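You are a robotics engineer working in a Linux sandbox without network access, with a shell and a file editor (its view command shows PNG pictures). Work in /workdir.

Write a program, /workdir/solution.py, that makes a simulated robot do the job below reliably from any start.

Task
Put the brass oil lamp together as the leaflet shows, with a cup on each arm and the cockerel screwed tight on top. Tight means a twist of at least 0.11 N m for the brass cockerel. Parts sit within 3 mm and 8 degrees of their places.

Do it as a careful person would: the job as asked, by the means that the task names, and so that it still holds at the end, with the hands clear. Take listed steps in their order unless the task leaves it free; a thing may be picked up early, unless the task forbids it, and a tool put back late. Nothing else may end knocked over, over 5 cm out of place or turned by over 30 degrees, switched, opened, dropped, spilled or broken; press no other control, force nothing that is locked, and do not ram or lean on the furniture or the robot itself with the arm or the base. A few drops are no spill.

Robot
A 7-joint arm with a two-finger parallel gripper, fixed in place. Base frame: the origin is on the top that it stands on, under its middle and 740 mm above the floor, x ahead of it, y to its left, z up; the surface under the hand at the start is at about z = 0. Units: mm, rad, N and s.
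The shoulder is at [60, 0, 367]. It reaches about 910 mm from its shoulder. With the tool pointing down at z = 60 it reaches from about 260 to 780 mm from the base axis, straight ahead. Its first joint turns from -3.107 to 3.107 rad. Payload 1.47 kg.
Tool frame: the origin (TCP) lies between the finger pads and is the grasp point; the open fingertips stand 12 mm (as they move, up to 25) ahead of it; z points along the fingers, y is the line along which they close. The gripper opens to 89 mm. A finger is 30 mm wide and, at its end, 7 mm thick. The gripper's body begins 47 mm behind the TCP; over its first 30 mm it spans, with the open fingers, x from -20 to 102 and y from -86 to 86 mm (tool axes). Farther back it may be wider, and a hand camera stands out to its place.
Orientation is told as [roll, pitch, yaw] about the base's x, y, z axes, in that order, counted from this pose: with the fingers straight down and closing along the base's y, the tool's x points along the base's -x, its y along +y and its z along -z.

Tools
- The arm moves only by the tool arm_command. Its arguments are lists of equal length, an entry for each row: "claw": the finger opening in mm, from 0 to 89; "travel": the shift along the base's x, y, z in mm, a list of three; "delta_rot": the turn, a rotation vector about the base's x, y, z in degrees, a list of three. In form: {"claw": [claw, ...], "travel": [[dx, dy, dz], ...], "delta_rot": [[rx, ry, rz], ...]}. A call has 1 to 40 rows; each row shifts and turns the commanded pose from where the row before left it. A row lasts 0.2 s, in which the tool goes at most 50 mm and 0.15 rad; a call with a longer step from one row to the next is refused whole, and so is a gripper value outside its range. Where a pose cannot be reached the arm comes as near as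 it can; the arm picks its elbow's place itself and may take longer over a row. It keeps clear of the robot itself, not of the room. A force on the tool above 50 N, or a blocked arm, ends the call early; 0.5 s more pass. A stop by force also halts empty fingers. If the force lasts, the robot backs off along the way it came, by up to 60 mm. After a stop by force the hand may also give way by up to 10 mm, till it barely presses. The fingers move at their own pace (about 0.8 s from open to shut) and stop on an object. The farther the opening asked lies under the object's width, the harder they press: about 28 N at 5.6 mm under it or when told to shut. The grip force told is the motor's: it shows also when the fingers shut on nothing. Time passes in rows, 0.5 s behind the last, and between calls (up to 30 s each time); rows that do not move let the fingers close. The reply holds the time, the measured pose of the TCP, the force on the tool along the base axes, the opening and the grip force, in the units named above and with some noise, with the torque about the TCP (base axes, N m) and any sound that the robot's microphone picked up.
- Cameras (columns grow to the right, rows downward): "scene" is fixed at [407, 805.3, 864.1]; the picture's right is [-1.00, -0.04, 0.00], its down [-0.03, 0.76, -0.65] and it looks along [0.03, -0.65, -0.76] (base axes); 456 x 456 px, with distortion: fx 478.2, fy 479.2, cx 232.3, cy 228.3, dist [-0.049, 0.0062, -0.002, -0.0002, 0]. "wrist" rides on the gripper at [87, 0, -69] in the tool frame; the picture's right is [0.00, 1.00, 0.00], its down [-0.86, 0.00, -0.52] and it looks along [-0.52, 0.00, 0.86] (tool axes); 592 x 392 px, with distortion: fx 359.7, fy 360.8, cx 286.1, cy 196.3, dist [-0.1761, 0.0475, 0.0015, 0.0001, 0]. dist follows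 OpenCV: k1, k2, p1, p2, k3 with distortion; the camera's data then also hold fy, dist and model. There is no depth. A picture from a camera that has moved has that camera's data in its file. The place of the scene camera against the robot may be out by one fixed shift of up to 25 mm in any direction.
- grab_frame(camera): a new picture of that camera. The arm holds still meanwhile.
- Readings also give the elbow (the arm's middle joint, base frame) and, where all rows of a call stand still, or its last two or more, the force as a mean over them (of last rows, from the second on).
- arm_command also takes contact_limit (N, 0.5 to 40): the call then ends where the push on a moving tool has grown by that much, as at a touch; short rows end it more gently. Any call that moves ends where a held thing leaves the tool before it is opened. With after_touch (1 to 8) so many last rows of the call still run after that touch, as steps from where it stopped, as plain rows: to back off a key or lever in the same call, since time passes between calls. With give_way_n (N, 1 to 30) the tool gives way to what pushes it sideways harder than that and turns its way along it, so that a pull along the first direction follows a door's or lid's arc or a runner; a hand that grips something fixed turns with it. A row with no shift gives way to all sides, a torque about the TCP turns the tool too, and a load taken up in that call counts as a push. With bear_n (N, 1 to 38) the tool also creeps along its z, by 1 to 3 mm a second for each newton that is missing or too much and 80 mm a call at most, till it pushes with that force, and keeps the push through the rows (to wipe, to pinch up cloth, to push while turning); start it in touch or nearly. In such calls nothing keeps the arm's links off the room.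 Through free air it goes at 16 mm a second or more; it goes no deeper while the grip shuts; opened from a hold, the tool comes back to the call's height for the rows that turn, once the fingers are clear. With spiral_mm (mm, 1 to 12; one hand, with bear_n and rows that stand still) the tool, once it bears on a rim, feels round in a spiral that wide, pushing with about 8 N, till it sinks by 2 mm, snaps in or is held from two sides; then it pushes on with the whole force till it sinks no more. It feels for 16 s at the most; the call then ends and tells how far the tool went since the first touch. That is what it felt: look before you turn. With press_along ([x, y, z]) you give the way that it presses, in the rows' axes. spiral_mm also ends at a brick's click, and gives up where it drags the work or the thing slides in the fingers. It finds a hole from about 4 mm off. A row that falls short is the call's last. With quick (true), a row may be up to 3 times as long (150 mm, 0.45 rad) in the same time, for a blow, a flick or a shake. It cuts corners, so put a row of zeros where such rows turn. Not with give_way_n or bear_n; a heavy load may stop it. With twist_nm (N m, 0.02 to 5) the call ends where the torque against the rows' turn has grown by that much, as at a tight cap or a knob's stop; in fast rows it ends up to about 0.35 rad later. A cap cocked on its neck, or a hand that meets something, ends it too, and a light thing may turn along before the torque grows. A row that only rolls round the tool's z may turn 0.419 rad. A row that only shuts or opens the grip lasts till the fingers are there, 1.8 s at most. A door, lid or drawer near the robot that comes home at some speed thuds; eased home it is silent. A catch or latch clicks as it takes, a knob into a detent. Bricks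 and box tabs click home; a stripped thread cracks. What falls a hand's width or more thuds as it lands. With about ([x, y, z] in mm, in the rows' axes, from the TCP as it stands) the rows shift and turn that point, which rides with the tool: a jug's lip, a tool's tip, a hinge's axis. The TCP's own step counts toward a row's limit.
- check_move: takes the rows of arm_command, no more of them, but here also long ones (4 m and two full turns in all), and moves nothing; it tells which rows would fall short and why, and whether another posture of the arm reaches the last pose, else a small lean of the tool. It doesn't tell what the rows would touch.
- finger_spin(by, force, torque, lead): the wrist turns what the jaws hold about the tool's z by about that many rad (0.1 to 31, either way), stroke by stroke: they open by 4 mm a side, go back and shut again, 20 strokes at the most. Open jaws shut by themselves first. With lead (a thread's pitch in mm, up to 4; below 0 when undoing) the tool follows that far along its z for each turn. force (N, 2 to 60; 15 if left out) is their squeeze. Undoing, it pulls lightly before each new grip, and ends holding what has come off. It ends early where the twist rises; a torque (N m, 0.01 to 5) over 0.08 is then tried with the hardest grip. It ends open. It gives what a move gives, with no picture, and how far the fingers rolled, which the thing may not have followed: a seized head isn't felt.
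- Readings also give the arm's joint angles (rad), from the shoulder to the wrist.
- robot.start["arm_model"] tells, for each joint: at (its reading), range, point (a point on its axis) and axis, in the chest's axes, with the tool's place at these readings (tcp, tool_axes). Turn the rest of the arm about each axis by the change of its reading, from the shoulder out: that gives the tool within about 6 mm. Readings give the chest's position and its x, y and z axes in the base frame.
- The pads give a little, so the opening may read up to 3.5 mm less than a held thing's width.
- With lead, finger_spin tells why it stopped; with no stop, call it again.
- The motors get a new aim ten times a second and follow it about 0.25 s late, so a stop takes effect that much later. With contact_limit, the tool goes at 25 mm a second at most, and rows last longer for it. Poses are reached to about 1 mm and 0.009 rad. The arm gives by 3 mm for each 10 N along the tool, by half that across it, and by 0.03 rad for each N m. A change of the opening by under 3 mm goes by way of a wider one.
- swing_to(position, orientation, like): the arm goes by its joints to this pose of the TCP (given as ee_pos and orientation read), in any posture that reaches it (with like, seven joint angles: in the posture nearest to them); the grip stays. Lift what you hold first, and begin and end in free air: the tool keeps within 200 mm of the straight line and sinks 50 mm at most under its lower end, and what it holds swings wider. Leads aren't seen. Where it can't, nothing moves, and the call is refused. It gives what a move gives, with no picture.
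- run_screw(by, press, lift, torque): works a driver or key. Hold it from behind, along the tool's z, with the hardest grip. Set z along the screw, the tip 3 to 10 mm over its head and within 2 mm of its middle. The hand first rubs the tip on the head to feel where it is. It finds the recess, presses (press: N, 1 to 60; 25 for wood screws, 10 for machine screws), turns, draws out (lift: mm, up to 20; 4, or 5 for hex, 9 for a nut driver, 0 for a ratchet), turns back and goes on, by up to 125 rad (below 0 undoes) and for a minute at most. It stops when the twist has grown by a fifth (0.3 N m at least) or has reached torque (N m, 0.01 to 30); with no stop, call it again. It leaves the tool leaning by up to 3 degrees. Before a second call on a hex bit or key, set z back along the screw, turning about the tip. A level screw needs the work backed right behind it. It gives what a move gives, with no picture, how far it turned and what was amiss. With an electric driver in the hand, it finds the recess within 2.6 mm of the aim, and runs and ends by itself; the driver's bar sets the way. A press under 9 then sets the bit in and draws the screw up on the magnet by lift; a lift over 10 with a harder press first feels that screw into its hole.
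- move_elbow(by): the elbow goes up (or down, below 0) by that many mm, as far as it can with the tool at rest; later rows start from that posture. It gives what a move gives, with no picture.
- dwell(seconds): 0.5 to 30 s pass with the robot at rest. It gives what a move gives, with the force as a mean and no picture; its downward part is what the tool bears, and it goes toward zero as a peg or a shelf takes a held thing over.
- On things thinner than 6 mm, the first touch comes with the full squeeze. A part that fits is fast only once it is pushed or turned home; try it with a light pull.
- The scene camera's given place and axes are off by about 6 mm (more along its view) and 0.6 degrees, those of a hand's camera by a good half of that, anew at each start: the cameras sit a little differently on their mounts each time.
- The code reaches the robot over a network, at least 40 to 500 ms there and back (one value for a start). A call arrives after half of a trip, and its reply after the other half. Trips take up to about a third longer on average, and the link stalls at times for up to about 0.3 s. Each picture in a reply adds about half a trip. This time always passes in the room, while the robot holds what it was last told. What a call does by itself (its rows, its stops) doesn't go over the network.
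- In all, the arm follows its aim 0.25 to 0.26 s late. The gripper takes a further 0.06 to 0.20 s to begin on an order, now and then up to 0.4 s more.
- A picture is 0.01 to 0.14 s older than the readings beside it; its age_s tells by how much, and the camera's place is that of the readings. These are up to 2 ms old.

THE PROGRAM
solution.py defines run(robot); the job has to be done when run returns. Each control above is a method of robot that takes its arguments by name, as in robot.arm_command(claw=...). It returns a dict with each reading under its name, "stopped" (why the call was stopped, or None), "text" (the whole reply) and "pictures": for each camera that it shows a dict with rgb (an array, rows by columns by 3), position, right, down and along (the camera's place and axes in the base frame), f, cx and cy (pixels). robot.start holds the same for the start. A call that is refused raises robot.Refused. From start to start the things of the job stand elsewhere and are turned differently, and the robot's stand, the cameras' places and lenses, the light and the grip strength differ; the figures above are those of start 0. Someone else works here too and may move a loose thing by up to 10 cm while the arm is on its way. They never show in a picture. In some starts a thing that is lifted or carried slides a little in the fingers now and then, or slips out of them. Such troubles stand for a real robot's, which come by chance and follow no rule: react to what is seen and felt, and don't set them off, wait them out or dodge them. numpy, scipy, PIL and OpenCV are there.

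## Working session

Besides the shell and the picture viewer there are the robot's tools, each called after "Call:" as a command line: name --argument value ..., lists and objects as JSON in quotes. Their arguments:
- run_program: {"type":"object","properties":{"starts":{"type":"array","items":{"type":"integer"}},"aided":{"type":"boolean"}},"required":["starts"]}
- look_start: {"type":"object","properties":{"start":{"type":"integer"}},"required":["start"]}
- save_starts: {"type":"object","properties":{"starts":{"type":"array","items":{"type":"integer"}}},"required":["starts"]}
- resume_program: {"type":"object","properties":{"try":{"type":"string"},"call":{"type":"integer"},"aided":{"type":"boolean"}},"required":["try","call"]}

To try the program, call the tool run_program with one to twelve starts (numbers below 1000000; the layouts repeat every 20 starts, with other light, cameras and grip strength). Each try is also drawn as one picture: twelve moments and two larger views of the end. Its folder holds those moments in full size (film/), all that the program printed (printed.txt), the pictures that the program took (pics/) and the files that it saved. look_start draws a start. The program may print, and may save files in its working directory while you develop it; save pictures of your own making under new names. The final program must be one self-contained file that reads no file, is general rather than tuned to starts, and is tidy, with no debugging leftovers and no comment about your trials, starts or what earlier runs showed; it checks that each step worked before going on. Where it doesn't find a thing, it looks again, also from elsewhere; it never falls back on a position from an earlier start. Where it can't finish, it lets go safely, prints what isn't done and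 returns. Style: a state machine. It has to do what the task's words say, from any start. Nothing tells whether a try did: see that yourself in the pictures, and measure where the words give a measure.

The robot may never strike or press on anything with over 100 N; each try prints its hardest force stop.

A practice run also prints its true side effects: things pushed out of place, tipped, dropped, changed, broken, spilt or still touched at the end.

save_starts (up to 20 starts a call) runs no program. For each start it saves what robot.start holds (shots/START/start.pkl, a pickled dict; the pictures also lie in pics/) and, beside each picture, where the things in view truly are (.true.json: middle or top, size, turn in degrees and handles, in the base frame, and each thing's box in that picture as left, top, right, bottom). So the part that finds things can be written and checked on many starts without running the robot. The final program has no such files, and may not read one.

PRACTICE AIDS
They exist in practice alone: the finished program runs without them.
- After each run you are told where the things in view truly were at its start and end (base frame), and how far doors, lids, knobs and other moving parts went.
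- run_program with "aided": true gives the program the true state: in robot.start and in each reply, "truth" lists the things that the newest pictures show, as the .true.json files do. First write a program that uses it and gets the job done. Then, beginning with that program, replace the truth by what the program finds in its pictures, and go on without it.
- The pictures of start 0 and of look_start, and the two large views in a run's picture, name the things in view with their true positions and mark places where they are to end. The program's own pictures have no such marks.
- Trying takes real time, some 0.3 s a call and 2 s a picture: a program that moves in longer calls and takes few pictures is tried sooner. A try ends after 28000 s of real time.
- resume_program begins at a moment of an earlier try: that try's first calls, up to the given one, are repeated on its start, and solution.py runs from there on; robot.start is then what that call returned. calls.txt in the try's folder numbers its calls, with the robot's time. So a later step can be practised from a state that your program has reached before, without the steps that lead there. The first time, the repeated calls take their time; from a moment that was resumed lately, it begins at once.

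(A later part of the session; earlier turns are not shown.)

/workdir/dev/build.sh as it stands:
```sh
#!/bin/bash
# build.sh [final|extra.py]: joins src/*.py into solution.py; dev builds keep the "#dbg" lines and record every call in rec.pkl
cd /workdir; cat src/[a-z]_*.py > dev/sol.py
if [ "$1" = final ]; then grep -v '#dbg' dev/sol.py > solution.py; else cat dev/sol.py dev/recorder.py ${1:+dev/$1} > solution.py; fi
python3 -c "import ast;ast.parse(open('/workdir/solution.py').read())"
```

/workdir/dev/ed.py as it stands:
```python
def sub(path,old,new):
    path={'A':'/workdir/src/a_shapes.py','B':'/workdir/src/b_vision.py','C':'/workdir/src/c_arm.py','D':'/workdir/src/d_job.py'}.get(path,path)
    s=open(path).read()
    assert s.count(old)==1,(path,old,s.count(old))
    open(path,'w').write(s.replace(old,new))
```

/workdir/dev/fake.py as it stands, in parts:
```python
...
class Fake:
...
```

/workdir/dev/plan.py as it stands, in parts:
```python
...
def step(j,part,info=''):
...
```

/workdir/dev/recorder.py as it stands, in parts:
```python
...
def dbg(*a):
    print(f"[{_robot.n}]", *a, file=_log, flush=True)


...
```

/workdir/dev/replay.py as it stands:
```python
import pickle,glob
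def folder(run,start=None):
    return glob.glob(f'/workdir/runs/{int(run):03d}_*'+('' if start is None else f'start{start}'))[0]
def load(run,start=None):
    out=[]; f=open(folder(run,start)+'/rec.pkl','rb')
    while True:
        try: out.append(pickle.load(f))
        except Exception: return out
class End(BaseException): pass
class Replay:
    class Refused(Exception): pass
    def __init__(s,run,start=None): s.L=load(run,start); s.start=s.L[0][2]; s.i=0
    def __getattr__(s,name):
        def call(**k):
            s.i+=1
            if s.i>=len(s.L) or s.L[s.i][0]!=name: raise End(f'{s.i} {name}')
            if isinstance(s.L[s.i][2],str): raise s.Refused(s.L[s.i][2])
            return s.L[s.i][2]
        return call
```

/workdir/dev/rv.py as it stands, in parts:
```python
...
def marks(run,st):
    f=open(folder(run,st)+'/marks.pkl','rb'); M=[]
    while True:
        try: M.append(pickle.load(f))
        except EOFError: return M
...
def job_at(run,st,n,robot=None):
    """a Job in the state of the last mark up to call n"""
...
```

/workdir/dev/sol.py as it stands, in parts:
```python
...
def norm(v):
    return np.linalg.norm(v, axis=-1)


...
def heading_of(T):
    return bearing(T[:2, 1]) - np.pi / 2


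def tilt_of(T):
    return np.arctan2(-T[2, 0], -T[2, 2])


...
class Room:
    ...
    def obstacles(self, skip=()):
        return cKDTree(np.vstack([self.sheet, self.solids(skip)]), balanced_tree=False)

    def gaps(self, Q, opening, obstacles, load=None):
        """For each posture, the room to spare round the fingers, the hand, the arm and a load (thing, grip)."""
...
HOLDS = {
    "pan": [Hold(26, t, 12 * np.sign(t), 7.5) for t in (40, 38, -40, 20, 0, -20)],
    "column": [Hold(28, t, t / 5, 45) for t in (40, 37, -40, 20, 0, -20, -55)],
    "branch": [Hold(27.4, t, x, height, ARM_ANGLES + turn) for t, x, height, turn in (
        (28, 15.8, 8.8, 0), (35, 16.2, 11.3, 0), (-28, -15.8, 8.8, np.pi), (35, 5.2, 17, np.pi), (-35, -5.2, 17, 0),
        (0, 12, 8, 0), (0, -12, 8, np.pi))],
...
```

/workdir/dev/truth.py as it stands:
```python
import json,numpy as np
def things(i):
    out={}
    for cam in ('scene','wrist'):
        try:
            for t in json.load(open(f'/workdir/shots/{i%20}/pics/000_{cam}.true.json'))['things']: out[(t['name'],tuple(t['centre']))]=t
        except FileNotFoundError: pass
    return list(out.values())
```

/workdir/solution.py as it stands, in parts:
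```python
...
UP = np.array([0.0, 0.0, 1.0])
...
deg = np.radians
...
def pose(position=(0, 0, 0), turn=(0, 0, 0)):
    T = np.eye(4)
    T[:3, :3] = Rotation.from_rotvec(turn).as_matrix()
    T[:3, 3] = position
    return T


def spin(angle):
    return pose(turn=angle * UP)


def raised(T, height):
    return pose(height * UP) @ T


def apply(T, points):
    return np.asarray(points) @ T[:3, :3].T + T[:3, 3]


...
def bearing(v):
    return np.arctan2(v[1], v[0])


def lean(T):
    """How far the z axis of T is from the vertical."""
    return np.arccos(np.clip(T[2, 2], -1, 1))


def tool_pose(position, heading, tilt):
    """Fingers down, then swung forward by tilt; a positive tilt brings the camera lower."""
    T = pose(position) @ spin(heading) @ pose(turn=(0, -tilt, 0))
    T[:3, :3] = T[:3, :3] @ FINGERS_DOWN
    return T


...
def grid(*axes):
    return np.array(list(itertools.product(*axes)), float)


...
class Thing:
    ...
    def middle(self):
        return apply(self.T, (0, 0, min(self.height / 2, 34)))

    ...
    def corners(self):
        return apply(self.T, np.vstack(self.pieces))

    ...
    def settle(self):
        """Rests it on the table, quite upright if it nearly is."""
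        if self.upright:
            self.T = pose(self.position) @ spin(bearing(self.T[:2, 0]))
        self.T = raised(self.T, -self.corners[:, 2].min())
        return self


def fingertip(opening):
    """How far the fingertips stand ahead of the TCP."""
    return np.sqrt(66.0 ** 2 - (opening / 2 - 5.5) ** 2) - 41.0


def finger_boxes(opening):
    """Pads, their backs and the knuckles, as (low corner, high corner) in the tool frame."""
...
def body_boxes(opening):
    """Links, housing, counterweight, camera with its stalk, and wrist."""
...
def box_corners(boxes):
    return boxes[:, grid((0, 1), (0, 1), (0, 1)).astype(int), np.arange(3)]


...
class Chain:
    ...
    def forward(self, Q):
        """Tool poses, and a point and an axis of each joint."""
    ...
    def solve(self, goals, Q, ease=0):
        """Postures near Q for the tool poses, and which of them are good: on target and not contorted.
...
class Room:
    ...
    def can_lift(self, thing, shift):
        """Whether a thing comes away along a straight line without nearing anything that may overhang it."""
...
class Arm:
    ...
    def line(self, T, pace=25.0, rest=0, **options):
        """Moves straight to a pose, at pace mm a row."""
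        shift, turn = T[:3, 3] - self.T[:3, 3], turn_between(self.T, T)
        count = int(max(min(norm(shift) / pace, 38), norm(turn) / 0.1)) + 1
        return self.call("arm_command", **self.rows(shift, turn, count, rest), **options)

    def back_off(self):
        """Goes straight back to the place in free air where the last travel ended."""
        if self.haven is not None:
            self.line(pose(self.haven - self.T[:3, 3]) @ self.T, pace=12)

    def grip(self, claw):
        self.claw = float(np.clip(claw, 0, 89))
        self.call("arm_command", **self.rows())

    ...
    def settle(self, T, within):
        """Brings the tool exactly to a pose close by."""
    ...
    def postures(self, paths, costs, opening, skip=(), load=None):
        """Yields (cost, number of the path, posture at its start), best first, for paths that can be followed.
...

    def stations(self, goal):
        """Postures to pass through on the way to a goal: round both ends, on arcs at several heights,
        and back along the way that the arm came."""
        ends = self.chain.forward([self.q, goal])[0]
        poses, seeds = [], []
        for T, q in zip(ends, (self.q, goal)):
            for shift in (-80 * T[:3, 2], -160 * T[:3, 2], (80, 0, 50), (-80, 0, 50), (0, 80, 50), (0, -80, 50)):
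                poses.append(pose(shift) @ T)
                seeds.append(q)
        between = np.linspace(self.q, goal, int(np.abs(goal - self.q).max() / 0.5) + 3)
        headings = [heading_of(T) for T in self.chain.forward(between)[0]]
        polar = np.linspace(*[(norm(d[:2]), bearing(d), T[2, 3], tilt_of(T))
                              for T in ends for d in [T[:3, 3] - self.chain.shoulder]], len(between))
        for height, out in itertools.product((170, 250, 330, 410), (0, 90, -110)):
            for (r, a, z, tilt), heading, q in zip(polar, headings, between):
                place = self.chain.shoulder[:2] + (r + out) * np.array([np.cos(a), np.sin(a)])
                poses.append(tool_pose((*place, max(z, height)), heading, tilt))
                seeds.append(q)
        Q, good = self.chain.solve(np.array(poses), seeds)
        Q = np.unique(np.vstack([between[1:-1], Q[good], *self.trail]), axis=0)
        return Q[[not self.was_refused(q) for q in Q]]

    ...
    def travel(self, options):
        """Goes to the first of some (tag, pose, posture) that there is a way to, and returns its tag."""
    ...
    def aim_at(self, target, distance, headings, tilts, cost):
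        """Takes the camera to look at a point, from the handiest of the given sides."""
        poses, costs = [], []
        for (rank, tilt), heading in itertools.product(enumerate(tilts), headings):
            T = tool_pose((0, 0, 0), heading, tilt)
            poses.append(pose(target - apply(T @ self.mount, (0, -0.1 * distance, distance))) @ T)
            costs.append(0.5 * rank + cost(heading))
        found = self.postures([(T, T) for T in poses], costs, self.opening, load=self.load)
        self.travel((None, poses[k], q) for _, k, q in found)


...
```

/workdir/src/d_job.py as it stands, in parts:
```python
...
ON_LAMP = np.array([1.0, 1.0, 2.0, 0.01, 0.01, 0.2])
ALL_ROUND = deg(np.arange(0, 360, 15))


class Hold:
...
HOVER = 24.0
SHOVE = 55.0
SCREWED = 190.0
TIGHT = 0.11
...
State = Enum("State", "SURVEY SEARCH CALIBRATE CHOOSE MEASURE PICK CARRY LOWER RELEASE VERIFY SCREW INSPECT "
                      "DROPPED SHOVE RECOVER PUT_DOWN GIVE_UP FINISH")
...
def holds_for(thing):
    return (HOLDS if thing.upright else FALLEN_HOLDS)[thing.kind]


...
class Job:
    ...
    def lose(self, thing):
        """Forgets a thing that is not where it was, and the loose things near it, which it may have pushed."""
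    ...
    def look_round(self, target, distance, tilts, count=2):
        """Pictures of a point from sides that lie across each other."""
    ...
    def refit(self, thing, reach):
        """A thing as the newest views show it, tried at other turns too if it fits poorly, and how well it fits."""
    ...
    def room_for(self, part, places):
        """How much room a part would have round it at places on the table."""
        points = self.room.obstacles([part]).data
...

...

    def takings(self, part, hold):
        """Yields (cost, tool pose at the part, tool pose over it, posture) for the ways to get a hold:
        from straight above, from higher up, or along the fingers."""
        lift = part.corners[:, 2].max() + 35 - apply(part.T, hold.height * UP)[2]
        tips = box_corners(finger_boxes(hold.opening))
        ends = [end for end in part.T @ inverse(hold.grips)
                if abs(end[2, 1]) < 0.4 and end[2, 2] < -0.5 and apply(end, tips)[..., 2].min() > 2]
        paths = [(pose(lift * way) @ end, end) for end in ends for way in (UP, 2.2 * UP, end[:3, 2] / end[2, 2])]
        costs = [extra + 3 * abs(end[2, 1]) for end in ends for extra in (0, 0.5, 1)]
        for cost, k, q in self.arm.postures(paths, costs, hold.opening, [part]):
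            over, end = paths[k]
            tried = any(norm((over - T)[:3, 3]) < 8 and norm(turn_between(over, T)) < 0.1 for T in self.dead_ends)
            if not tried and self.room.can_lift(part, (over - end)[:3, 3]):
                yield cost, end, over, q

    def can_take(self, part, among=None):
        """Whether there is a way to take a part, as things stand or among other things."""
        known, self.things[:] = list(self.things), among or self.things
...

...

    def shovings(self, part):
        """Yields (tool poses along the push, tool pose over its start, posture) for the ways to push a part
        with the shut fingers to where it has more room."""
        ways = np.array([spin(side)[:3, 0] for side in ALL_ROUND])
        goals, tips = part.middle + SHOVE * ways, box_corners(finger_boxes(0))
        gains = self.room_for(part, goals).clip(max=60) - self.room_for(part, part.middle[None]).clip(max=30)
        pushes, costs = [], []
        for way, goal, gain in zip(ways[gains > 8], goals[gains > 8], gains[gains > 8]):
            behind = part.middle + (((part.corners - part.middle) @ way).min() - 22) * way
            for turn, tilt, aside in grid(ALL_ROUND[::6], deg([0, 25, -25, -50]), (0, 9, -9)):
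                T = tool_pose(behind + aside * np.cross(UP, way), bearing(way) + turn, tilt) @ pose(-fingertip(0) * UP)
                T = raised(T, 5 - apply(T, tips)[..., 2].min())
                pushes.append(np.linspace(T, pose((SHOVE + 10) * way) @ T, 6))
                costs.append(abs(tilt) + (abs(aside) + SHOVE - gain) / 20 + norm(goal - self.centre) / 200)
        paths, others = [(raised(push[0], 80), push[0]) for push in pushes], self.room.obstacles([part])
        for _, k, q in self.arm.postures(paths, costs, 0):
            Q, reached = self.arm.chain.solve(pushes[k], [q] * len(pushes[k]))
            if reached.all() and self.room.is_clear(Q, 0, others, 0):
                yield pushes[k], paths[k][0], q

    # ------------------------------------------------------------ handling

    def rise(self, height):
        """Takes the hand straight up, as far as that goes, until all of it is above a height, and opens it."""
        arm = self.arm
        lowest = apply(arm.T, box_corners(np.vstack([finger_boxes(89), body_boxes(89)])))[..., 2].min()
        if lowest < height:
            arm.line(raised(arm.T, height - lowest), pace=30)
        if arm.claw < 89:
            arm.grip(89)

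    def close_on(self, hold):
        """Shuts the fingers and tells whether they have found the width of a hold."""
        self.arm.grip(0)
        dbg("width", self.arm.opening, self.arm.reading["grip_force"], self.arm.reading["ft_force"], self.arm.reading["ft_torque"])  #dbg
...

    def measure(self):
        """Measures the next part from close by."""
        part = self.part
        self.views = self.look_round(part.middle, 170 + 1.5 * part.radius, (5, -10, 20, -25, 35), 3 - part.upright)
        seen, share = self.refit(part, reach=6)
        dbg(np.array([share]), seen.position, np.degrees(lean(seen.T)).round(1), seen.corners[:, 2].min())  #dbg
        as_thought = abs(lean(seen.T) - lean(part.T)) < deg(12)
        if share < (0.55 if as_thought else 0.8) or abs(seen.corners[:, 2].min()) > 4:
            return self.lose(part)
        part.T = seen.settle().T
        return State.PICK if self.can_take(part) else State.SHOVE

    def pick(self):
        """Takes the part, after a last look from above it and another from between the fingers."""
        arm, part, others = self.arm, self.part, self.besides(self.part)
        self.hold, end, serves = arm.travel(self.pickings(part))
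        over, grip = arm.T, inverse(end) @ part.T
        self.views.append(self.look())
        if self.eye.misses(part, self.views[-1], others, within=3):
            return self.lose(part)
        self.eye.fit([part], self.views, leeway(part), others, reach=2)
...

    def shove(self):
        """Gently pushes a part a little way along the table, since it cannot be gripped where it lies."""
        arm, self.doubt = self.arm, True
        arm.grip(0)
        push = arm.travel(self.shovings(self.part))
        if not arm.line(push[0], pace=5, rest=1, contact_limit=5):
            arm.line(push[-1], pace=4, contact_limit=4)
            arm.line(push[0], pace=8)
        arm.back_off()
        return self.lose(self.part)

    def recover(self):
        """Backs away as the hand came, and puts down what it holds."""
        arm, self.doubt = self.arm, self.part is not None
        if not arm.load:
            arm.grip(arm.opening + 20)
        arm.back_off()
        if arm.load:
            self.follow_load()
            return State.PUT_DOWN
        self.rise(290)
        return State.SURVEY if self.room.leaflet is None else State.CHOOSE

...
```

View /workdir/dev/v.png

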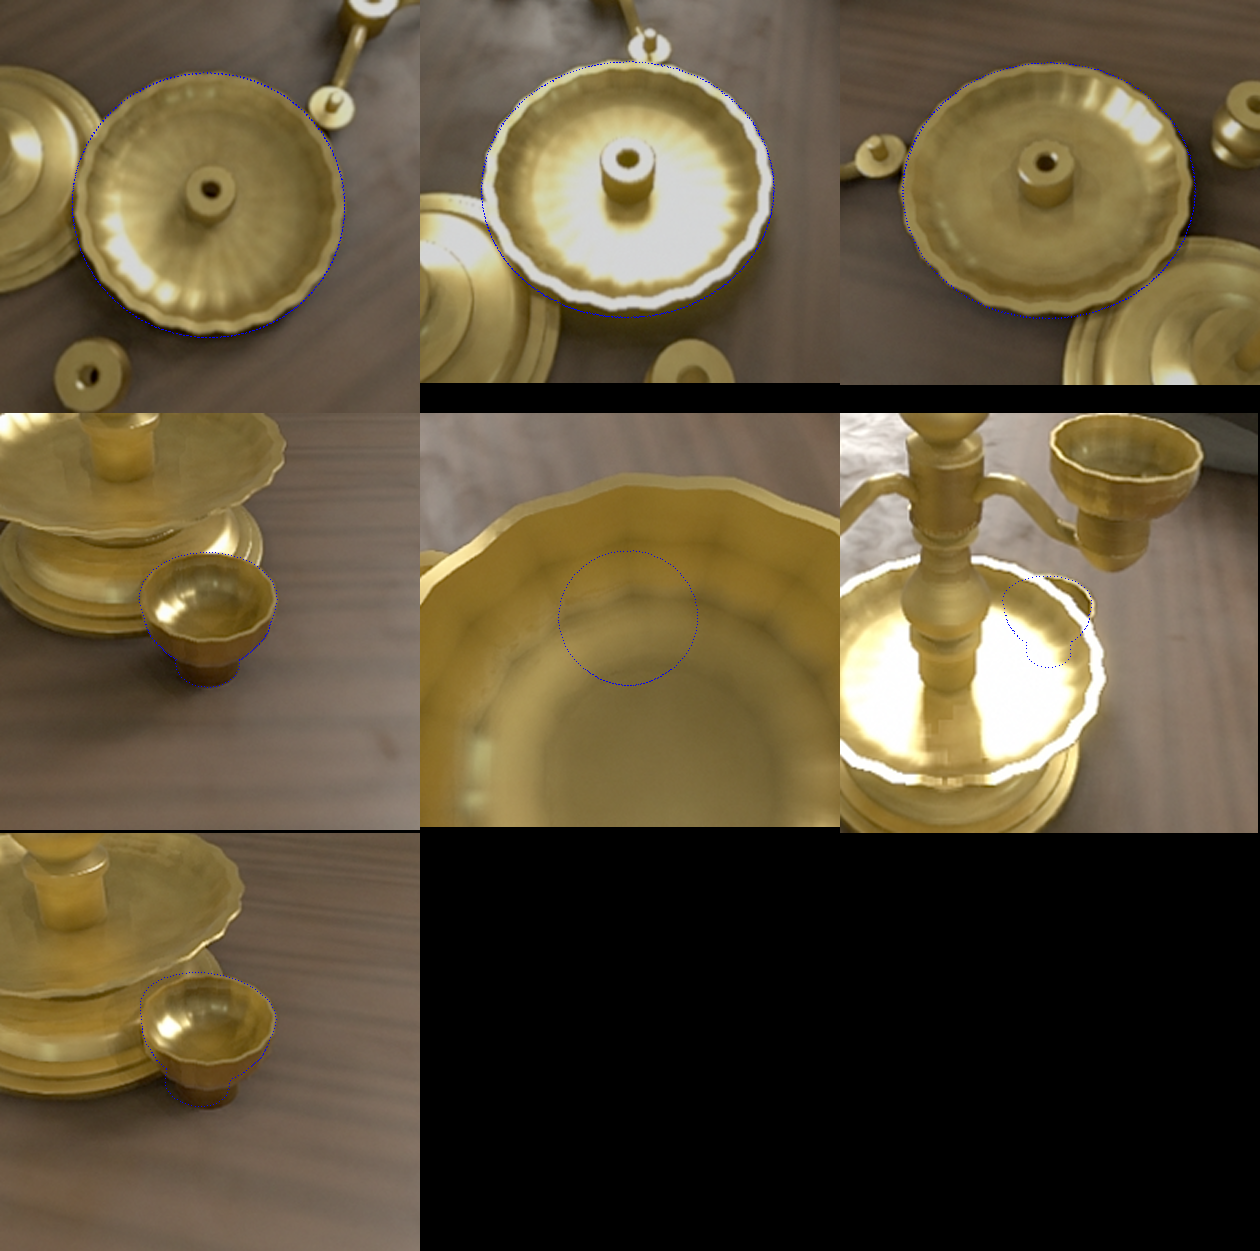

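```bash
cd /workdir/dev; export OMP_NUM_THREADS=1 OPENBLAS_NUM_THREADS=1; grep "\] lamp" ../runs/031_start7/log.txt | tail -14 | head -6; python - <<'E'
from rv import *
sol.dbg=lambda *a:None
for n in (531,566):
    j=job_at(31,7,n); j.room.can_lift=lambda *a:True
    print(n,[(h.tilt,len(list(j.takings(j.part,h)))) for h in HOLDS['cup']])
L=load(31,7)
print([(m['n'],m['state']) for m in marks(31,7) if 580<m['n']<612])
j=job_at(31,7,590); ob=j.room.obstacles(); prev=None
for i in range(588,606):
    n,k,r=L[i]
    if isinstance(r,str): print(i,n,r[:80])
    elif 'ee_pos' in r:
        q=np.array(r['joint angles']); j.arm.reading=r
        g=None if prev is None else round(min(j.room.gaps(np.linspace(prev,q,40),r['width'],ob)))
        print(i,n,r['ee_pos'],np.degrees([heading_of(j.arm.T),tilt_of(j.arm.T)]).round(),r['width'],r['stopped'],g,round(norm(q-k['like']),2) if 'like' in k else ''); prev=q
E
```

```text
[525] lamp [0.72] [409.32 169.91  -0.13] [ 0.48  0.07 -0.  ]
[552] lamp [0.75] [409.13 169.81  -0.04] [ 0.05 -0.07 -0.  ]
[574] lamp [0.75] [408.72 169.89   0.02] [-0.39  0.04  0.  ]
[590] lamp [0.76] [408.9  169.7   -0.09] [-0.02 -0.17 -0.  ]
[607] lamp [0.1] [404.8  174.04  -0.52] [-4.1   4.26 -0.  ]
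[625] lamp [0.7] [398.61 177.2   -0.1 ] [-0.36 -0.48 -0.  ]
531 [(15, 0), (0, 0), (30, 15), (-15, 0), (-30, 8), (40, 22), (-45, 5), (-55, 0)]
566 [(15, 0), (0, 0), (30, 0), (-15, 0), (-30, 0), (40, 0), (-45, 0), (-55, 0)]
[(582, 'SHOVE'), (583, 'RECOVER'), (586, 'CHOOSE'), (586, 'VERIFY'), (590, 'CHOOSE'), (590, 'MEASURE'), (599, 'SHOVE'), (600, 'RECOVER'), (603, 'CHOOSE'), (603, 'VERIFY'), (607, 'SEARCH')]
589 swing_to [483.8, 245.0, 251.9] [-135.   30.] 88.7 None None 0.03
591 swing_to [465.5, 260.8, 250.4] [-87.  25.] 88.7 None 25 0.02
592 swing_to [250.5, 132.8, 170.0] [-55.  23.] 88.7 None 19 0.01
593 swing_to [299.8, 171.2, 125.6] [-30.  20.] 88.7 None 16 0.11
595 swing_to [250.9, 132.7, 170.5] [-55.  22.] 88.7 None 16 0.03
596 swing_to [244.6, 82.9, 169.9] [-159.   29.] 88.7 None 21 0.01
597 swing_to [370.2, 11.3, 161.2] [-240.   35.] 88.7 None 16 0.01
598 swing_to [370.4, 91.4, 111.7] [-240.   35.] 88.7 None 17 0.02
600 arm_command [370.4, 91.5, 111.7] [-240.   35.] 0.0 None 2 
601 arm_command [370.4, 91.5, 111.7] [-240.   35.] 20.3 None 0 
602 arm_command [370.0, 90.8, 309.5] [-240.   35.] 20.3 None -2 
603 arm_command [370.3, 90.9, 309.1] [-240.   35.] 88.6 None 25 
604 swing_to [436.6, 68.3, 251.9] [-255.   30.] 88.6 None 25 0.05
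```

```bash
cd /workdir/dev; export OMP_NUM_THREADS=1 OPENBLAS_NUM_THREADS=1; python - <<'E'
from ed import sub
import re
sub('C','''    def stations(self, goal):''','''    def room_along(self, q, shifts, opening, obstacles):
        """The least room to spare while the tool makes some straight shifts from a posture."""
        Q, T = [q], self.chain.forward(q)[0]
        for shift in shifts:
            steps = int(norm(shift) / 15) + 1
            for _ in range(steps):
                T = pose(shift / steps) @ T
                Q.append(self.chain.solve(T, Q[-1:])[0][0])
        return min(self.room.gaps(np.array(Q), opening, obstacles))

    def stations(self, goal):''')
sub('C','''        """Takes the camera to look at a point, from the handiest of the given sides."""
        poses, costs = [], []
''','''        """Takes the camera to look at a point, from the handiest of the given sides that has a free line of sight."""
        screens = self.room.obstacles([t for t in self.room.things if norm((t.middle - target)[:2]) < 10])
        poses, costs = [], []
''')
sub('C','''            costs.append(0.5 * rank + cost(heading))
''','''            sight = np.linspace(target, (poses[-1] @ self.mount)[:3, 3], 20)[2:]
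            costs.append(0.5 * rank + cost(heading) + 2.5 * (screens.query(sight)[0].min() < 12))
''')
sub('D','''        """Takes the hand straight up, as far as that goes, until all of it is above a height, and opens it."""
        arm = self.arm
        lowest = apply(arm.T, box_corners(np.vstack([finger_boxes(89), body_boxes(89)])))[..., 2].min()
        if lowest < height:
            arm.line(raised(arm.T, height - lowest), pace=30)
''','''        """Takes the hand out from under anything, then straight up until all of it is above a height, and opens it."""
        arm, obstacles = self.arm, self.room.obstacles()
        lift = height - apply(arm.T, box_corners(np.vstack([finger_boxes(89), body_boxes(89)])))[..., 2].min()
        if lift > 0:
            aside = max([0 * UP, *50 * SIDEWAYS[::3]], key=lambda step: min(
                arm.room_along(arm.q, [step, lift * UP], arm.opening, obstacles), 8) - 2 * step.any())
            if aside.any():
                arm.line(pose(aside) @ arm.T, pace=12)
            arm.line(raised(arm.T, lift), pace=30)
''')
sub('D','''ALL_ROUND = deg(np.arange(0, 360, 15))
''','''ALL_ROUND = deg(np.arange(0, 360, 15))
SIDEWAYS = np.array([spin(angle)[:3, 0] for angle in ALL_ROUND])
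''')
sub('D','''SHOVE = 55.0
''','''SHOVE = 60.0
FORK = 16.0
''')
sub('D','''    def takings(self, part, hold):''','''    def takings(self, part, hold, lifting=True):''')
sub('D','''if not tried and self.room.can_lift(part, (over - end)[:3, 3]):''','''if not tried and (not lifting or self.room.can_lift(part, (over - end)[:3, 3])):''')
s=open('/workdir/src/d_job.py').read()
a=s.index('    def shovings(self, part):'); b=s.index('    # ------------------------------------------------------------ handling')
s=s[:a]+'''    def shovings(self, part):
        """Yields ((openings to arrive and to shove with, tool pose at the part, shift), tool pose over it, posture)
        for the ways to bring a part along the table to more room: drawn in a hold, or pushed with the fingertips."""
        others, tips = self.room.obstacles([part]), box_corners(finger_boxes(FORK))
        goals = part.middle + SHOVE * SIDEWAYS
        gains = self.room_for(part, goals).clip(max=60) - self.room_for(part, part.middle[None]).clip(max=30)
        awkward = (SHOVE - gains) / 20 + norm(goals - self.centre) / 200
        ways = [(SIDEWAYS[k], awkward[k]) for k in np.argsort(awkward) if gains[k] > 8]

        def drawn():
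            for hold in holds_for(part):
                takings = itertools.islice(self.takings(part, hold, lifting=False), 3)
                for (way, _), (_, end, over, q) in itertools.product(ways[:4], takings):
                    yield ((hold.opening, 0), end, SHOVE * way), over, q

        def pushed():
            paths, costs, shifts = [], [], []
            for way, cost in ways:
                behind = part.middle + (((part.corners - part.middle) @ way).min() - 22) * way
                for turn, tilt, aside in grid(ALL_ROUND[::6], deg([0, 25, -25, -50]), (0, 8, -8)):
                    T = tool_pose(behind + aside * np.cross(UP, way), bearing(way) + turn, tilt)
                    T = T @ pose(-fingertip(FORK) * UP)
                    paths.append([raised(T, z - apply(T, tips)[..., 2].min()) for z in (85, 5)])
                    costs.append(cost + abs(tilt) + abs(aside) / 20)
                    shifts.append(SHOVE * way)
            for _, k, q in self.arm.postures(paths, costs, FORK):
                yield ((FORK, FORK), paths[k][1], shifts[k]), paths[k][0], q

        for (openings, end, shift), over, q in itertools.chain(drawn(), pushed()):
            down = (end - over)[:3, 3]
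            if self.arm.room_along(q, [down, shift, -down], openings[0], others) > -1:
                yield (openings, end, shift), over, q

'''+s[b:]
a=s.index('    def shove(self):'); b=s.index('    def recover(self):')
s=s[:a]+'''    def shove(self):
        """Gently moves a part a little way along the table, since it cannot be lifted from where it is."""
        arm, self.doubt = self.arm, True
        self.rise(290)
        arm.grip(FORK)
        (wide, narrow), end, shift = arm.travel(self.shovings(self.part))
        dbg("shove", wide, narrow, shift, np.degrees([heading_of(end), tilt_of(end)]).round())  #dbg
        arm.grip(wide)
        if not arm.line(end, pace=5, rest=1, contact_limit=5):
            arm.grip(narrow)
            arm.line(pose(shift + UP) @ end, pace=4, contact_limit=5)
            arm.grip(wide)
            arm.haven = arm.haven + (arm.T - end)[:3, 3]
        arm.back_off()
        return self.lose(self.part)

'''+s[b:]
a=s.index('    def measure(self):'); b=s.index('    def pick(self):')
print(s[a:b])
s=s[:a]+'''    def measure(self):
        """Measures the next part from close by and, if it shows poorly, once more from lower down."""
        part = self.part
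        for tilts, count in (((5, -10, 20, -25, 35), 3 - part.upright), ((30, 20, -25), 3)):
            self.views = self.look_round(part.middle, 170 + 1.5 * part.radius, tilts, count)
            seen, share = self.refit(part, reach=6)
            dbg(np.array([share]), seen.position, np.degrees(lean(seen.T)).round(1), seen.corners[:, 2].min())  #dbg
            as_thought = abs(lean(seen.T) - lean(part.T)) < deg(12)
            if share > (0.55 if as_thought else 0.8) and abs(seen.corners[:, 2].min()) < 4:
                part.T = seen.settle().T
                return State.PICK if self.can_take(part) else State.SHOVE
            if share < 0.35:
                break
        return self.lose(part)

'''+s[b:]
open('/workdir/src/d_job.py','w').write(s)
E
./build.sh final; python lint.py; cp final_028.py ../solution.py; python - <<'E'
from rv import *
import time,itertools
sol.dbg=lambda *a:None
from fake import Fake
for n in (531,566,599):
    j=job_at(31,7,n); F=Fake(7); F.r=dict(j.arm.reading); j.arm.robot=F
    t0=time.time(); p=j.arm.T[:3,3]; j.rise(290); print('rise',j.arm.T[:3,3]-p,time.time()-t0); j.arm.grip(FORK)
    print(n,[(o[0][0],o[0][2],round(np.degrees(tilt_of(o[1])))) for o in itertools.islice(j.shovings(j.part),3)],time.time()-t0)
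E
```

```text
    def measure(self):
        """Measures the next part from close by."""
        part = self.part
        self.views = self.look_round(part.middle, 170 + 1.5 * part.radius, (5, -10, 20, -25, 35), 3 - part.upright)
        seen, share = self.refit(part, reach=6)
        dbg(np.array([share]), seen.position, np.degrees(lean(seen.T)).round(1), seen.corners[:, 2].min())  #dbg
        as_thought = abs(lean(seen.T) - lean(part.T)) < deg(12)
        if share < (0.55 if as_thought else 0.8) or abs(seen.corners[:, 2].min()) > 4:
            return self.lose(part)
        part.T = seen.settle().T
        return State.PICK if self.can_take(part) else State.SHOVE


[] 1848 []
rise [  0.     0.   173.37] 0.7093327045440674
531 [((66.0, 0), array([-51.96,  30.  ,   0.  ]), 30), ((66.0, 0), array([-51.96,  30.  ,   0.  ]), 30), ((66.0, 0), array([-51.96,  30.  ,   0.  ]), 30)] 4.460936784744263
rise [  0.     0.   179.28] 0.7010321617126465
566 [] 13.979061365127563
rise [  0.     0.   197.14] 0.7719638347625732
599 [] 17.295501947402954
```

```bash
cd /workdir/dev; export OMP_NUM_THREADS=1 OPENBLAS_NUM_THREADS=1; python - <<'E'
from rv import *
sol.dbg=lambda *a:None
from fake import Fake
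j=job_at(31,7,601); F=Fake(7); F.r=dict(j.arm.reading); j.arm.robot=F; j.arm.claw=20
ob=j.room.obstacles()
print([round(j.arm.room_along(j.arm.q,[s,190*UP],20,ob),1) for s in [0*UP,*50*SIDEWAYS[::3]]])
p=j.arm.T[:3,3]; j.rise(290); print('rise',j.arm.T[:3,3]-p)
E
(timeout 570 python plan.py "range(0,10)" > a.txt 2>&1 &  timeout 570 python plan.py "range(10,20)" > b.txt 2>&1; wait); cat a.txt b.txt | cut -c1-160
```

```text
[np.float64(-2.0), np.float64(0.3), np.float64(-2.0), np.float64(-7.0), np.float64(-7.0), np.float64(-2.2), np.float64(0.3), np.float64(0.3), np.float64(0.3)]
rise [ 50.     0.   197.05]
0 351 L pan 40 | col 40 | bra 28@0 | bea 15 | coc 20(-0.7) | cup 15 | cup 15 | cup 15 31s noroute 0
1 305 L pan 40 | col 40 | bra 28@-0 | bea 15 | coc 0(0.3) | cup 15 | cup 15 | cup 15 21s noroute 0
2 273 L pan 40 | col 40 | bra 28@-1 | bea 15 | coc 0(-2.0) | cup 30 | cup 15 | cup 15 25s noroute 0
3 413 L pan 40 | col 40 | bra 28@24 | bea 15 | coc 0(-2.2) | cup 30s | cup 30 | cup 15 28s noroute 0
4 398 L pan 40 | col 40 | bra 28@15 | bea 15 | coc 20(-1.8) | cup 15 | cup 15 | cup 15 28s noroute 0
5 384 L pan 40 | col 40 | bra 28@29 | bea 15 | coc 0(-1.5) | cup 30 | cup 15 | cup 15 30s noroute 0
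6 387 L pan 40 | col 40 | bra 28@22 | bea 15 | coc 20(-2.2) | cup 30 | cup 15 | cup 15 34s noroute 0
7 387 L pan 40 | col 40 | bra 28@-26 | bea 15 | coc 45w50> | coc 0(-0.4) | cup 40 | cup 15 | cup 15 48s noroute 0
8 357 L pan 40 | col 40 | bra 28@-4 | bea 15 | coc 20(-1.4) | cup 30 | cup 30 | cup 15 34s noroute 0
9 424 L pan 40 | col 40 | bra 28@-59 | bea 15 | coc -45w30(-2.1) | cup 15 | cup 15 | cup 15 22s noroute 0
10 229 L pan 40 | col 40 | bra 28@2 | bea 15 | coc 20(0.1) | cup 30 | cup 15 | cup 15 25s noroute 0
11 314 L pan 40 | col 40 | bra 28@-7 | bea 15 | coc 20(0.2) | cup 30 | cup 15 | cup 15 34s noroute 0
12 456 L pan 40 | col 40 | bra 28@-40 | bea 15 | coc 20(-1.1) | cup 15 | cup 15 | cup 15 31s noroute 0
13 458 - pan 40 | col 40 | bra 28@53 | bea 15 | coc 0(-0.9) | cup 30 | cup 15 | cup 15 27s noroute 0
14 327 L pan 40 | col 40 | bra 28@7 | bea 15 | coc 0(-2.1) | cup 15 | cup 15 | cup 15 21s noroute 0
15 462 L pan 40 | col 40 | bra 28@-49 | bea 15 | coc 20(-1.2) | cup 30 | cup 15 | cup 15 25s noroute 0
16 380 L pan 40 | col 40 | bra 28@-14 | bea 15 | coc 0(-1.5) | cup 30 | cup 15 | cup 15 32s noroute 0
17 430 L pan 40 | col 40 | bra 28@56 | bea 30 | coc 20(-1.5) | cup 15 | cup 15 | cup 15 33s noroute 0
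18 563 L pan 40 | col 40 | cup -55>> | bra 28@-55 | bea 15 | coc 20(0.6) | cup 15 | cup 15 | cup 15 38s noroute 0
19 485 L pan 40 | col 40 | bra -28@-52 | bea 15 | coc 0(-0.4) | cup 15 | cup 15 | cup 15 23s noroute 0
```

```bash
cd /workdir/dev; python - <<'E'
from ed import sub
sub('C','steps = int(norm(shift) / 15) + 1','steps = int(np.ceil(norm(shift) / 15))')
sub('C','self.room.gaps(np.array(Q), opening, obstacles))','self.room.gaps(np.array(Q[1:]), opening, obstacles))')
E
./build.sh dropnear.py
```

```text
(no output)
```

Call:
run_program --starts '[1,2,3,6,9,12,15,18]'

```text
start 1: the program ran to its end; ended at 1128 s after 510 calls; force stops 0; side effects: none; picture: runs/032_start1/film.png
truly, at the start (base frame, mm): lamp foot middle [324.0, 154.0, 102.0], turned 163.0 degrees; drip pan middle [605.0, 116.0, 11.0], turned -129.0 degrees; tall column middle [523.0, 24.0, 33.0], turned -79.0 degrees; three-armed branch middle [273.0, -241.0, 13.0], turned -28.0 degrees; oil cup middle [434.0, 41.0, 17.0], turned 147.0 degrees; oil cup middle [666.0, 300.0, 17.0], turned -69.0 degrees; oil cup middle [475.0, 211.0, 17.0], turned 100.0 degrees; round bead middle [378.0, -143.0, 18.0], turned -27.0 degrees; brass cockerel middle [418.0, -36.0, 34.0], turned -36.0 degrees
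truly, at the end (base frame, mm): lamp foot middle [324.0, 153.0, 102.0], turned 163.0 degrees; drip pan middle [324.0, 154.0, 51.0], turned -120.0 degrees; tall column middle [324.0, 154.0, 95.0], turned -143.0 degrees; three-armed branch middle [311.0, 162.0, 141.0], turned 55.0 degrees; oil cup middle [272.0, 189.0, 155.0], turned -67.0 degrees; oil cup middle [382.0, 180.0, 155.0], turned 21.0 degrees; oil cup middle [318.0, 89.0, 155.0], turned -35.0 degrees; round bead middle [324.0, 153.0, 172.0], turned -29.0 degrees; brass cockerel middle [325.0, 153.0, 224.0], turned 175.0 degrees
drop pan
Looking for the pan.
drop column
Looking for the column.
drop branch
Looking for the branch.
drop bead
Looking for the bead.
drop cockerel
Looking for the cockerel.
drop cup
Looking for the cup.
The lamp is assembled.

start 2: the program ran to its end; ended at 985 s after 330 calls; force stops 0; side effects: none; picture: runs/032_start2/film.png
truly, at the start (base frame, mm): lamp foot middle [300.0, -131.0, 102.0], turned 17.0 degrees; drip pan middle [451.0, -318.0, 11.0], turned -25.0 degrees; tall column middle [260.0, -308.0, 33.0], turned -121.0 degrees; three-armed branch middle [52.0, -253.0, 13.0], turned 172.0 degrees; oil cup middle [617.0, -290.0, 17.0], turned 24.0 degrees; oil cup middle [470.0, -77.0, 17.0], turned -18.0 degrees; oil cup middle [775.0, -314.0, 17.0], turned -145.0 degrees; round bead middle [328.0, -304.0, 18.0], turned -105.0 degrees; brass cockerel middle [273.0, -386.0, 34.0], turned -97.0 degrees
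truly, at the end (base frame, mm): lamp foot middle [300.0, -131.0, 102.0], turned 17.0 degrees; drip pan middle [300.0, -132.0, 51.0], turned -40.0 degrees; tall column middle [215.0, -140.0, 33.0], turned -102.0 degrees; three-armed branch middle [52.0, -253.0, 13.0], turned 172.0 degrees; oil cup middle [617.0, -290.0, 17.0], turned 24.0 degrees; oil cup middle [470.0, -77.0, 17.0], turned -18.0 degrees; oil cup middle [775.0, -314.0, 17.0], turned -145.0 degrees; round bead middle [328.0, -304.0, 18.0], turned -105.0 degrees; brass cockerel middle [273.0, -386.0, 34.0], turned -97.0 degrees
Looking for the pan.
drop pan
Looking for the pan.
drop column
Looking for the column.
shove
SHOVE: no clear way
shove
SHOVE: no clear way
shove
SHOVE: no clear way
shove
SHOVE: no clear way
shove
SHOVE: no clear way
shove
SHOVE: no clear way
shove
SHOVE: no clear way
shove
SHOVE: no clear way
shove
SHOVE: no clear way
shove
SHOVE: no clear way
shove
SHOVE: no clear way
shove
SHOVE: no clear way
shove
SHOVE: no clear way
shove
SHOVE: no clear way
Not on the lamp: column, branch, bead, cockerel, cup, cup, cup.
The cockerel is not screwed tight.

start 3: the program ran to its end; ended at 1296 s after 610 calls; force stops 0; side effects: none; picture: runs/032_start3/film.png
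truly, at the start (base frame, mm): lamp foot middle [301.0, -336.0, 102.0], turned -170.0 degrees; drip pan middle [298.0, -143.0, 11.0], turned -135.0 degrees; tall column middle [109.0, -268.0, 33.0], turned -176.0 degrees; three-armed branch middle [330.0, -628.0, 13.0], turned 166.0 degrees; oil cup middle [232.0, -481.0, 17.0], turned 1.0 degrees; oil cup middle [111.0, -148.0, 17.0], turned 79.0 degrees; oil cup middle [215.0, -2.0, 17.0], turned 164.0 degrees; round bead middle [177.0, -556.0, 18.0], turned 158.0 degrees; brass cockerel middle [154.0, -658.0, 34.0], turned -126.0 degrees
truly, at the end (base frame, mm): lamp foot middle [301.0, -336.0, 102.0], turned -170.0 degrees; drip pan middle [301.0, -336.0, 51.0], turned 147.0 degrees; tall column middle [301.0, -336.0, 95.0], turned -22.0 degrees; three-armed branch middle [286.0, -340.0, 141.0], turned 105.0 degrees; oil cup middle [240.0, -352.0, 155.0], turned 14.0 degrees; oil cup middle [346.0, -381.0, 155.0], turned 92.0 degrees; oil cup middle [318.0, -273.0, 155.0], turned -149.0 degrees; round bead middle [301.0, -336.0, 172.0], turned -135.0 degrees; brass cockerel middle [301.0, -337.0, 224.0], turned 78.0 degrees; leaflet middle [532.0, -329.0, 133.0], turned -90.0 degrees
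drop pan
Looking for the pan.
The column slipped from the fingers.
Looking for the column.
Looking for the column.
drop branch
Looking for the branch.
drop bead
Looking for the bead.
drop cockerel
Looking for the cockerel.
drop cup
Looking for the cup.
Looking for the cup.
Looking for the cup.
Looking for the cup.
Looking for the cup.
The lamp is assembled.

start 6: the program ran to its end; ended at 2880 s after 828 calls; force stops 0; side effects: none; picture: runs/032_start6/film.png
truly, at the start (base frame, mm): lamp foot middle [444.0, 51.0, 102.0], turned -122.0 degrees; drip pan middle [747.0, 166.0, 11.0], turned -16.0 degrees; tall column middle [536.0, 159.0, 33.0], turned -123.0 degrees; three-armed branch middle [257.0, -98.0, 13.0], turned 113.0 degrees; oil cup middle [776.0, 394.0, 17.0], turned 119.0 degrees; oil cup middle [491.0, 241.0, 17.0], turned -28.0 degrees; oil cup middle [678.0, 374.0, 17.0], turned 52.0 degrees; round bead middle [360.0, 133.0, 18.0], turned -143.0 degrees; brass cockerel middle [146.0, -241.0, 34.0], turned -126.0 degrees; leaflet middle [565.0, -173.0, 133.0], turned -126.0 degrees
truly, at the end (base frame, mm): lamp foot middle [444.0, 50.0, 102.0], turned -122.0 degrees; drip pan middle [444.0, 50.0, 51.0], turned 170.0 degrees; tall column middle [444.0, 50.0, 95.0], turned -133.0 degrees; three-armed branch middle [395.0, -7.0, 46.0], turned -26.0 degrees; oil cup middle [776.0, 394.0, 17.0], turned 119.0 degrees; oil cup middle [491.0, 241.0, 17.0], turned -28.0 degrees; oil cup middle [678.0, 374.0, 17.0], turned 52.0 degrees; round bead middle [360.0, 133.0, 18.0], turned -143.0 degrees; brass cockerel middle [146.0, -241.0, 34.0], turned -126.0 degrees; leaflet middle [570.0, -180.0, 133.0], turned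 -128.0 degrees
drop pan
Looking for the pan.
drop column
Looking for the column.
Looking for the column.
Looking for the branch.
drop branch
Looking for the branch.
Looking for the branch.
Looking for the branch.
Looking for the branch.
Looking for the branch.
Looking for the branch.
Looking for the branch.
Looking for the branch.
Looking for the branch.
Looking for the branch.
Looking for the branch.
Looking for the branch.
Looking for the branch.
Looking for the branch.
Looking for the branch.
Not on the lamp: branch, bead, cockerel, cup, cup, cup.
The cockerel is not screwed tight.

start 9: the program ran to its end; ended at 1309 s after 584 calls; force stops 0; side effects: none; picture: runs/032_start9/film.png
truly, at the start (base frame, mm): lamp foot middle [276.0, 365.0, 102.0], turned -90.0 degrees; drip pan middle [339.0, 599.0, 11.0], turned 10.0 degrees; tall column middle [393.0, 240.0, 33.0], turned -65.0 degrees; three-armed branch middle [92.0, 382.0, 13.0], turned -83.0 degrees; oil cup middle [389.0, 323.0, 17.0], turned -13.0 degrees; oil cup middle [213.0, 545.0, 17.0], turned 50.0 degrees; oil cup middle [161.0, 712.0, 17.0], turned -147.0 degrees; round bead middle [88.0, 512.0, 18.0], turned -143.0 degrees; brass cockerel middle [49.0, 240.0, 34.0], turned -39.0 degrees
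truly, at the end (base frame, mm): lamp foot middle [277.0, 365.0, 102.0], turned -90.0 degrees; drip pan middle [278.0, 365.0, 51.0], turned 28.0 degrees; tall column middle [277.0, 365.0, 95.0], turned 65.0 degrees; three-armed branch middle [281.0, 349.0, 141.0], turned -165.0 degrees; oil cup middle [294.0, 302.0, 155.0], turned -172.0 degrees; oil cup middle [323.0, 410.0, 155.0], turned 70.0 degrees; oil cup middle [216.0, 381.0, 155.0], turned -29.0 degrees; round bead middle [277.0, 365.0, 172.0], turned 78.0 degrees; brass cockerel middle [276.0, 365.0, 224.0], turned 6.0 degrees; leaflet middle [551.0, 396.0, 133.0], turned -90.0 degrees
drop pan
Looking for the pan.
drop column
Looking for the column.
Looking for the column.
drop branch
Looking for the branch.
drop bead
Looking for the bead.
Looking for the cockerel.
drop cockerel
Looking for the cockerel.
drop cup
Looking for the cup.
The lamp is assembled.

start 12: the program ran to its end; ended at 1054 s after 486 calls; force stops 0; side effects: none; picture: runs/032_start12/film.png
truly, at the start (base frame, mm): lamp foot middle [509.0, 80.0, 102.0], turned 125.0 degrees; drip pan middle [504.0, 462.0, 11.0], turned 147.0 degrees; tall column middle [376.0, -108.0, 33.0], turned 53.0 degrees; three-armed branch middle [269.0, 102.0, 13.0], turned 87.0 degrees; oil cup middle [448.0, 236.0, 17.0], turned -62.0 degrees; oil cup middle [543.0, 297.0, 17.0], turned 74.0 degrees; oil cup middle [591.0, 192.0, 17.0], turned 26.0 degrees; round bead middle [320.0, -61.0, 18.0], turned -168.0 degrees; brass cockerel middle [229.0, -147.0, 34.0], turned 71.0 degrees; leaflet middle [524.0, -205.0, 133.0], turned -129.0 degrees
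truly, at the end (base frame, mm): lamp foot middle [510.0, 79.0, 102.0], turned 125.0 degrees; drip pan middle [510.0, 79.0, 51.0], turned 147.0 degrees; tall column middle [509.0, 79.0, 95.0], turned 165.0 degrees; three-armed branch middle [520.0, 68.0, 141.0], turned -136.0 degrees; oil cup middle [448.0, 236.0, 17.0], turned -62.0 degrees; oil cup middle [543.0, 297.0, 17.0], turned 74.0 degrees; oil cup middle [591.0, 192.0, 17.0], turned 26.0 degrees; round bead middle [461.0, 119.0, 21.0], turned -6.0 degrees; brass cockerel middle [229.0, -147.0, 34.0], turned 71.0 degrees; orange t-shirt middle [-31.0, -365.0, 24.0]
Looking for the pan.
drop pan
Looking for the pan.
drop column
Looking for the column.
Looking for the column.
drop branch
Looking for the branch.
drop bead
Looking for the bead.
Looking for the bead.
Looking for the bead.
Looking for the bead.
Looking for the bead.
Looking for the bead.
Looking for the bead.
Looking for the bead.
Looking for the bead.
Looking for the bead.
Not found: bead.
Not on the lamp: bead, cockerel, cup, cup, cup.
The cockerel is not screwed tight.

start 15: the program ran to its end; ended at 677 s after 253 calls; force stops 0; side effects: none; picture: runs/032_start15/film.png
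truly, at the start (base frame, mm): lamp foot middle [521.0, 31.0, 102.0], turned -56.0 degrees; drip pan middle [608.0, 163.0, 11.0], turned -135.0 degrees; tall column middle [344.0, 96.0, 33.0], turned -154.0 degrees; three-armed branch middle [327.0, -136.0, 13.0], turned 1.0 degrees; oil cup middle [842.0, 213.0, 17.0], turned 71.0 degrees; oil cup middle [425.0, 111.0, 17.0], turned -145.0 degrees; oil cup middle [661.0, 292.0, 17.0], turned 14.0 degrees; round bead middle [429.0, -58.0, 18.0], turned -138.0 degrees; brass cockerel middle [249.0, -2.0, 34.0], turned 134.0 degrees; leaflet middle [662.0, -120.0, 133.0], turned -135.0 degrees
truly, at the end (base frame, mm): lamp foot middle [521.0, 31.0, 102.0], turned -56.0 degrees; drip pan middle [520.0, 31.0, 51.0], turned 153.0 degrees; three-armed branch middle [445.0, -8.0, 13.0], turned -3.0 degrees; oil cup middle [842.0, 213.0, 17.0], turned 71.0 degrees; oil cup middle [425.0, 111.0, 17.0], turned -145.0 degrees; oil cup middle [661.0, 292.0, 17.0], turned 14.0 degrees
drop pan
Looking for the pan.
drop column
Looking for the column.
drop branch
Looking for the branch.
Not found: branch.
Not found: branch.
Not on the lamp: branch, bead, cockerel, cup, cup, cup.
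The cockerel is not screwed tight.

start 18: the program ran to its end; ended at 1358 s after 599 calls; force stops 0; side effects: none; picture: runs/032_start18/film.png
truly, at the start (base frame, mm): lamp foot middle [591.0, -188.0, 102.0], turned 12.0 degrees; drip pan middle [332.0, -246.0, 11.0], turned 107.0 degrees; tall column middle [220.0, -385.0, 33.0], turned -66.0 degrees; three-armed branch middle [139.0, -264.0, 13.0], turned -10.0 degrees; oil cup middle [847.0, -277.0, 17.0], turned 101.0 degrees; oil cup middle [731.0, -311.0, 17.0], turned 167.0 degrees; oil cup middle [735.0, -191.0, 17.0], turned -144.0 degrees; round bead middle [435.0, -79.0, 18.0], turned 108.0 degrees; brass cockerel middle [311.0, -19.0, 34.0], turned 79.0 degrees; leaflet middle [496.0, -480.0, 133.0], turned 172.0 degrees
truly, at the end (base frame, mm): lamp foot middle [590.0, -188.0, 102.0], turned 12.0 degrees; drip pan middle [591.0, -188.0, 51.0], turned 9.0 degrees; tall column middle [591.0, -188.0, 95.0], turned -45.0 degrees; three-armed branch middle [601.0, -177.0, 141.0], turned -44.0 degrees; oil cup middle [608.0, -250.0, 155.0], turned -72.0 degrees; oil cup middle [527.0, -173.0, 155.0], turned 140.0 degrees; oil cup middle [634.0, -142.0, 155.0], turned -179.0 degrees; round bead middle [591.0, -188.0, 172.0], turned 121.0 degrees; brass cockerel middle [592.0, -189.0, 224.0], turned 158.0 degrees; leaflet middle [496.0, -480.0, 133.0], turned 172.0 degrees
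drop pan
Looking for the pan.
drop column
Looking for the column.
drop branch
Looking for the branch.
drop bead
Looking for the bead.
shove
Looking for the bead.
drop cockerel
Looking for the cockerel.
Looking for the cockerel.
drop cup
Looking for the cup.
The lamp is assembled.
```

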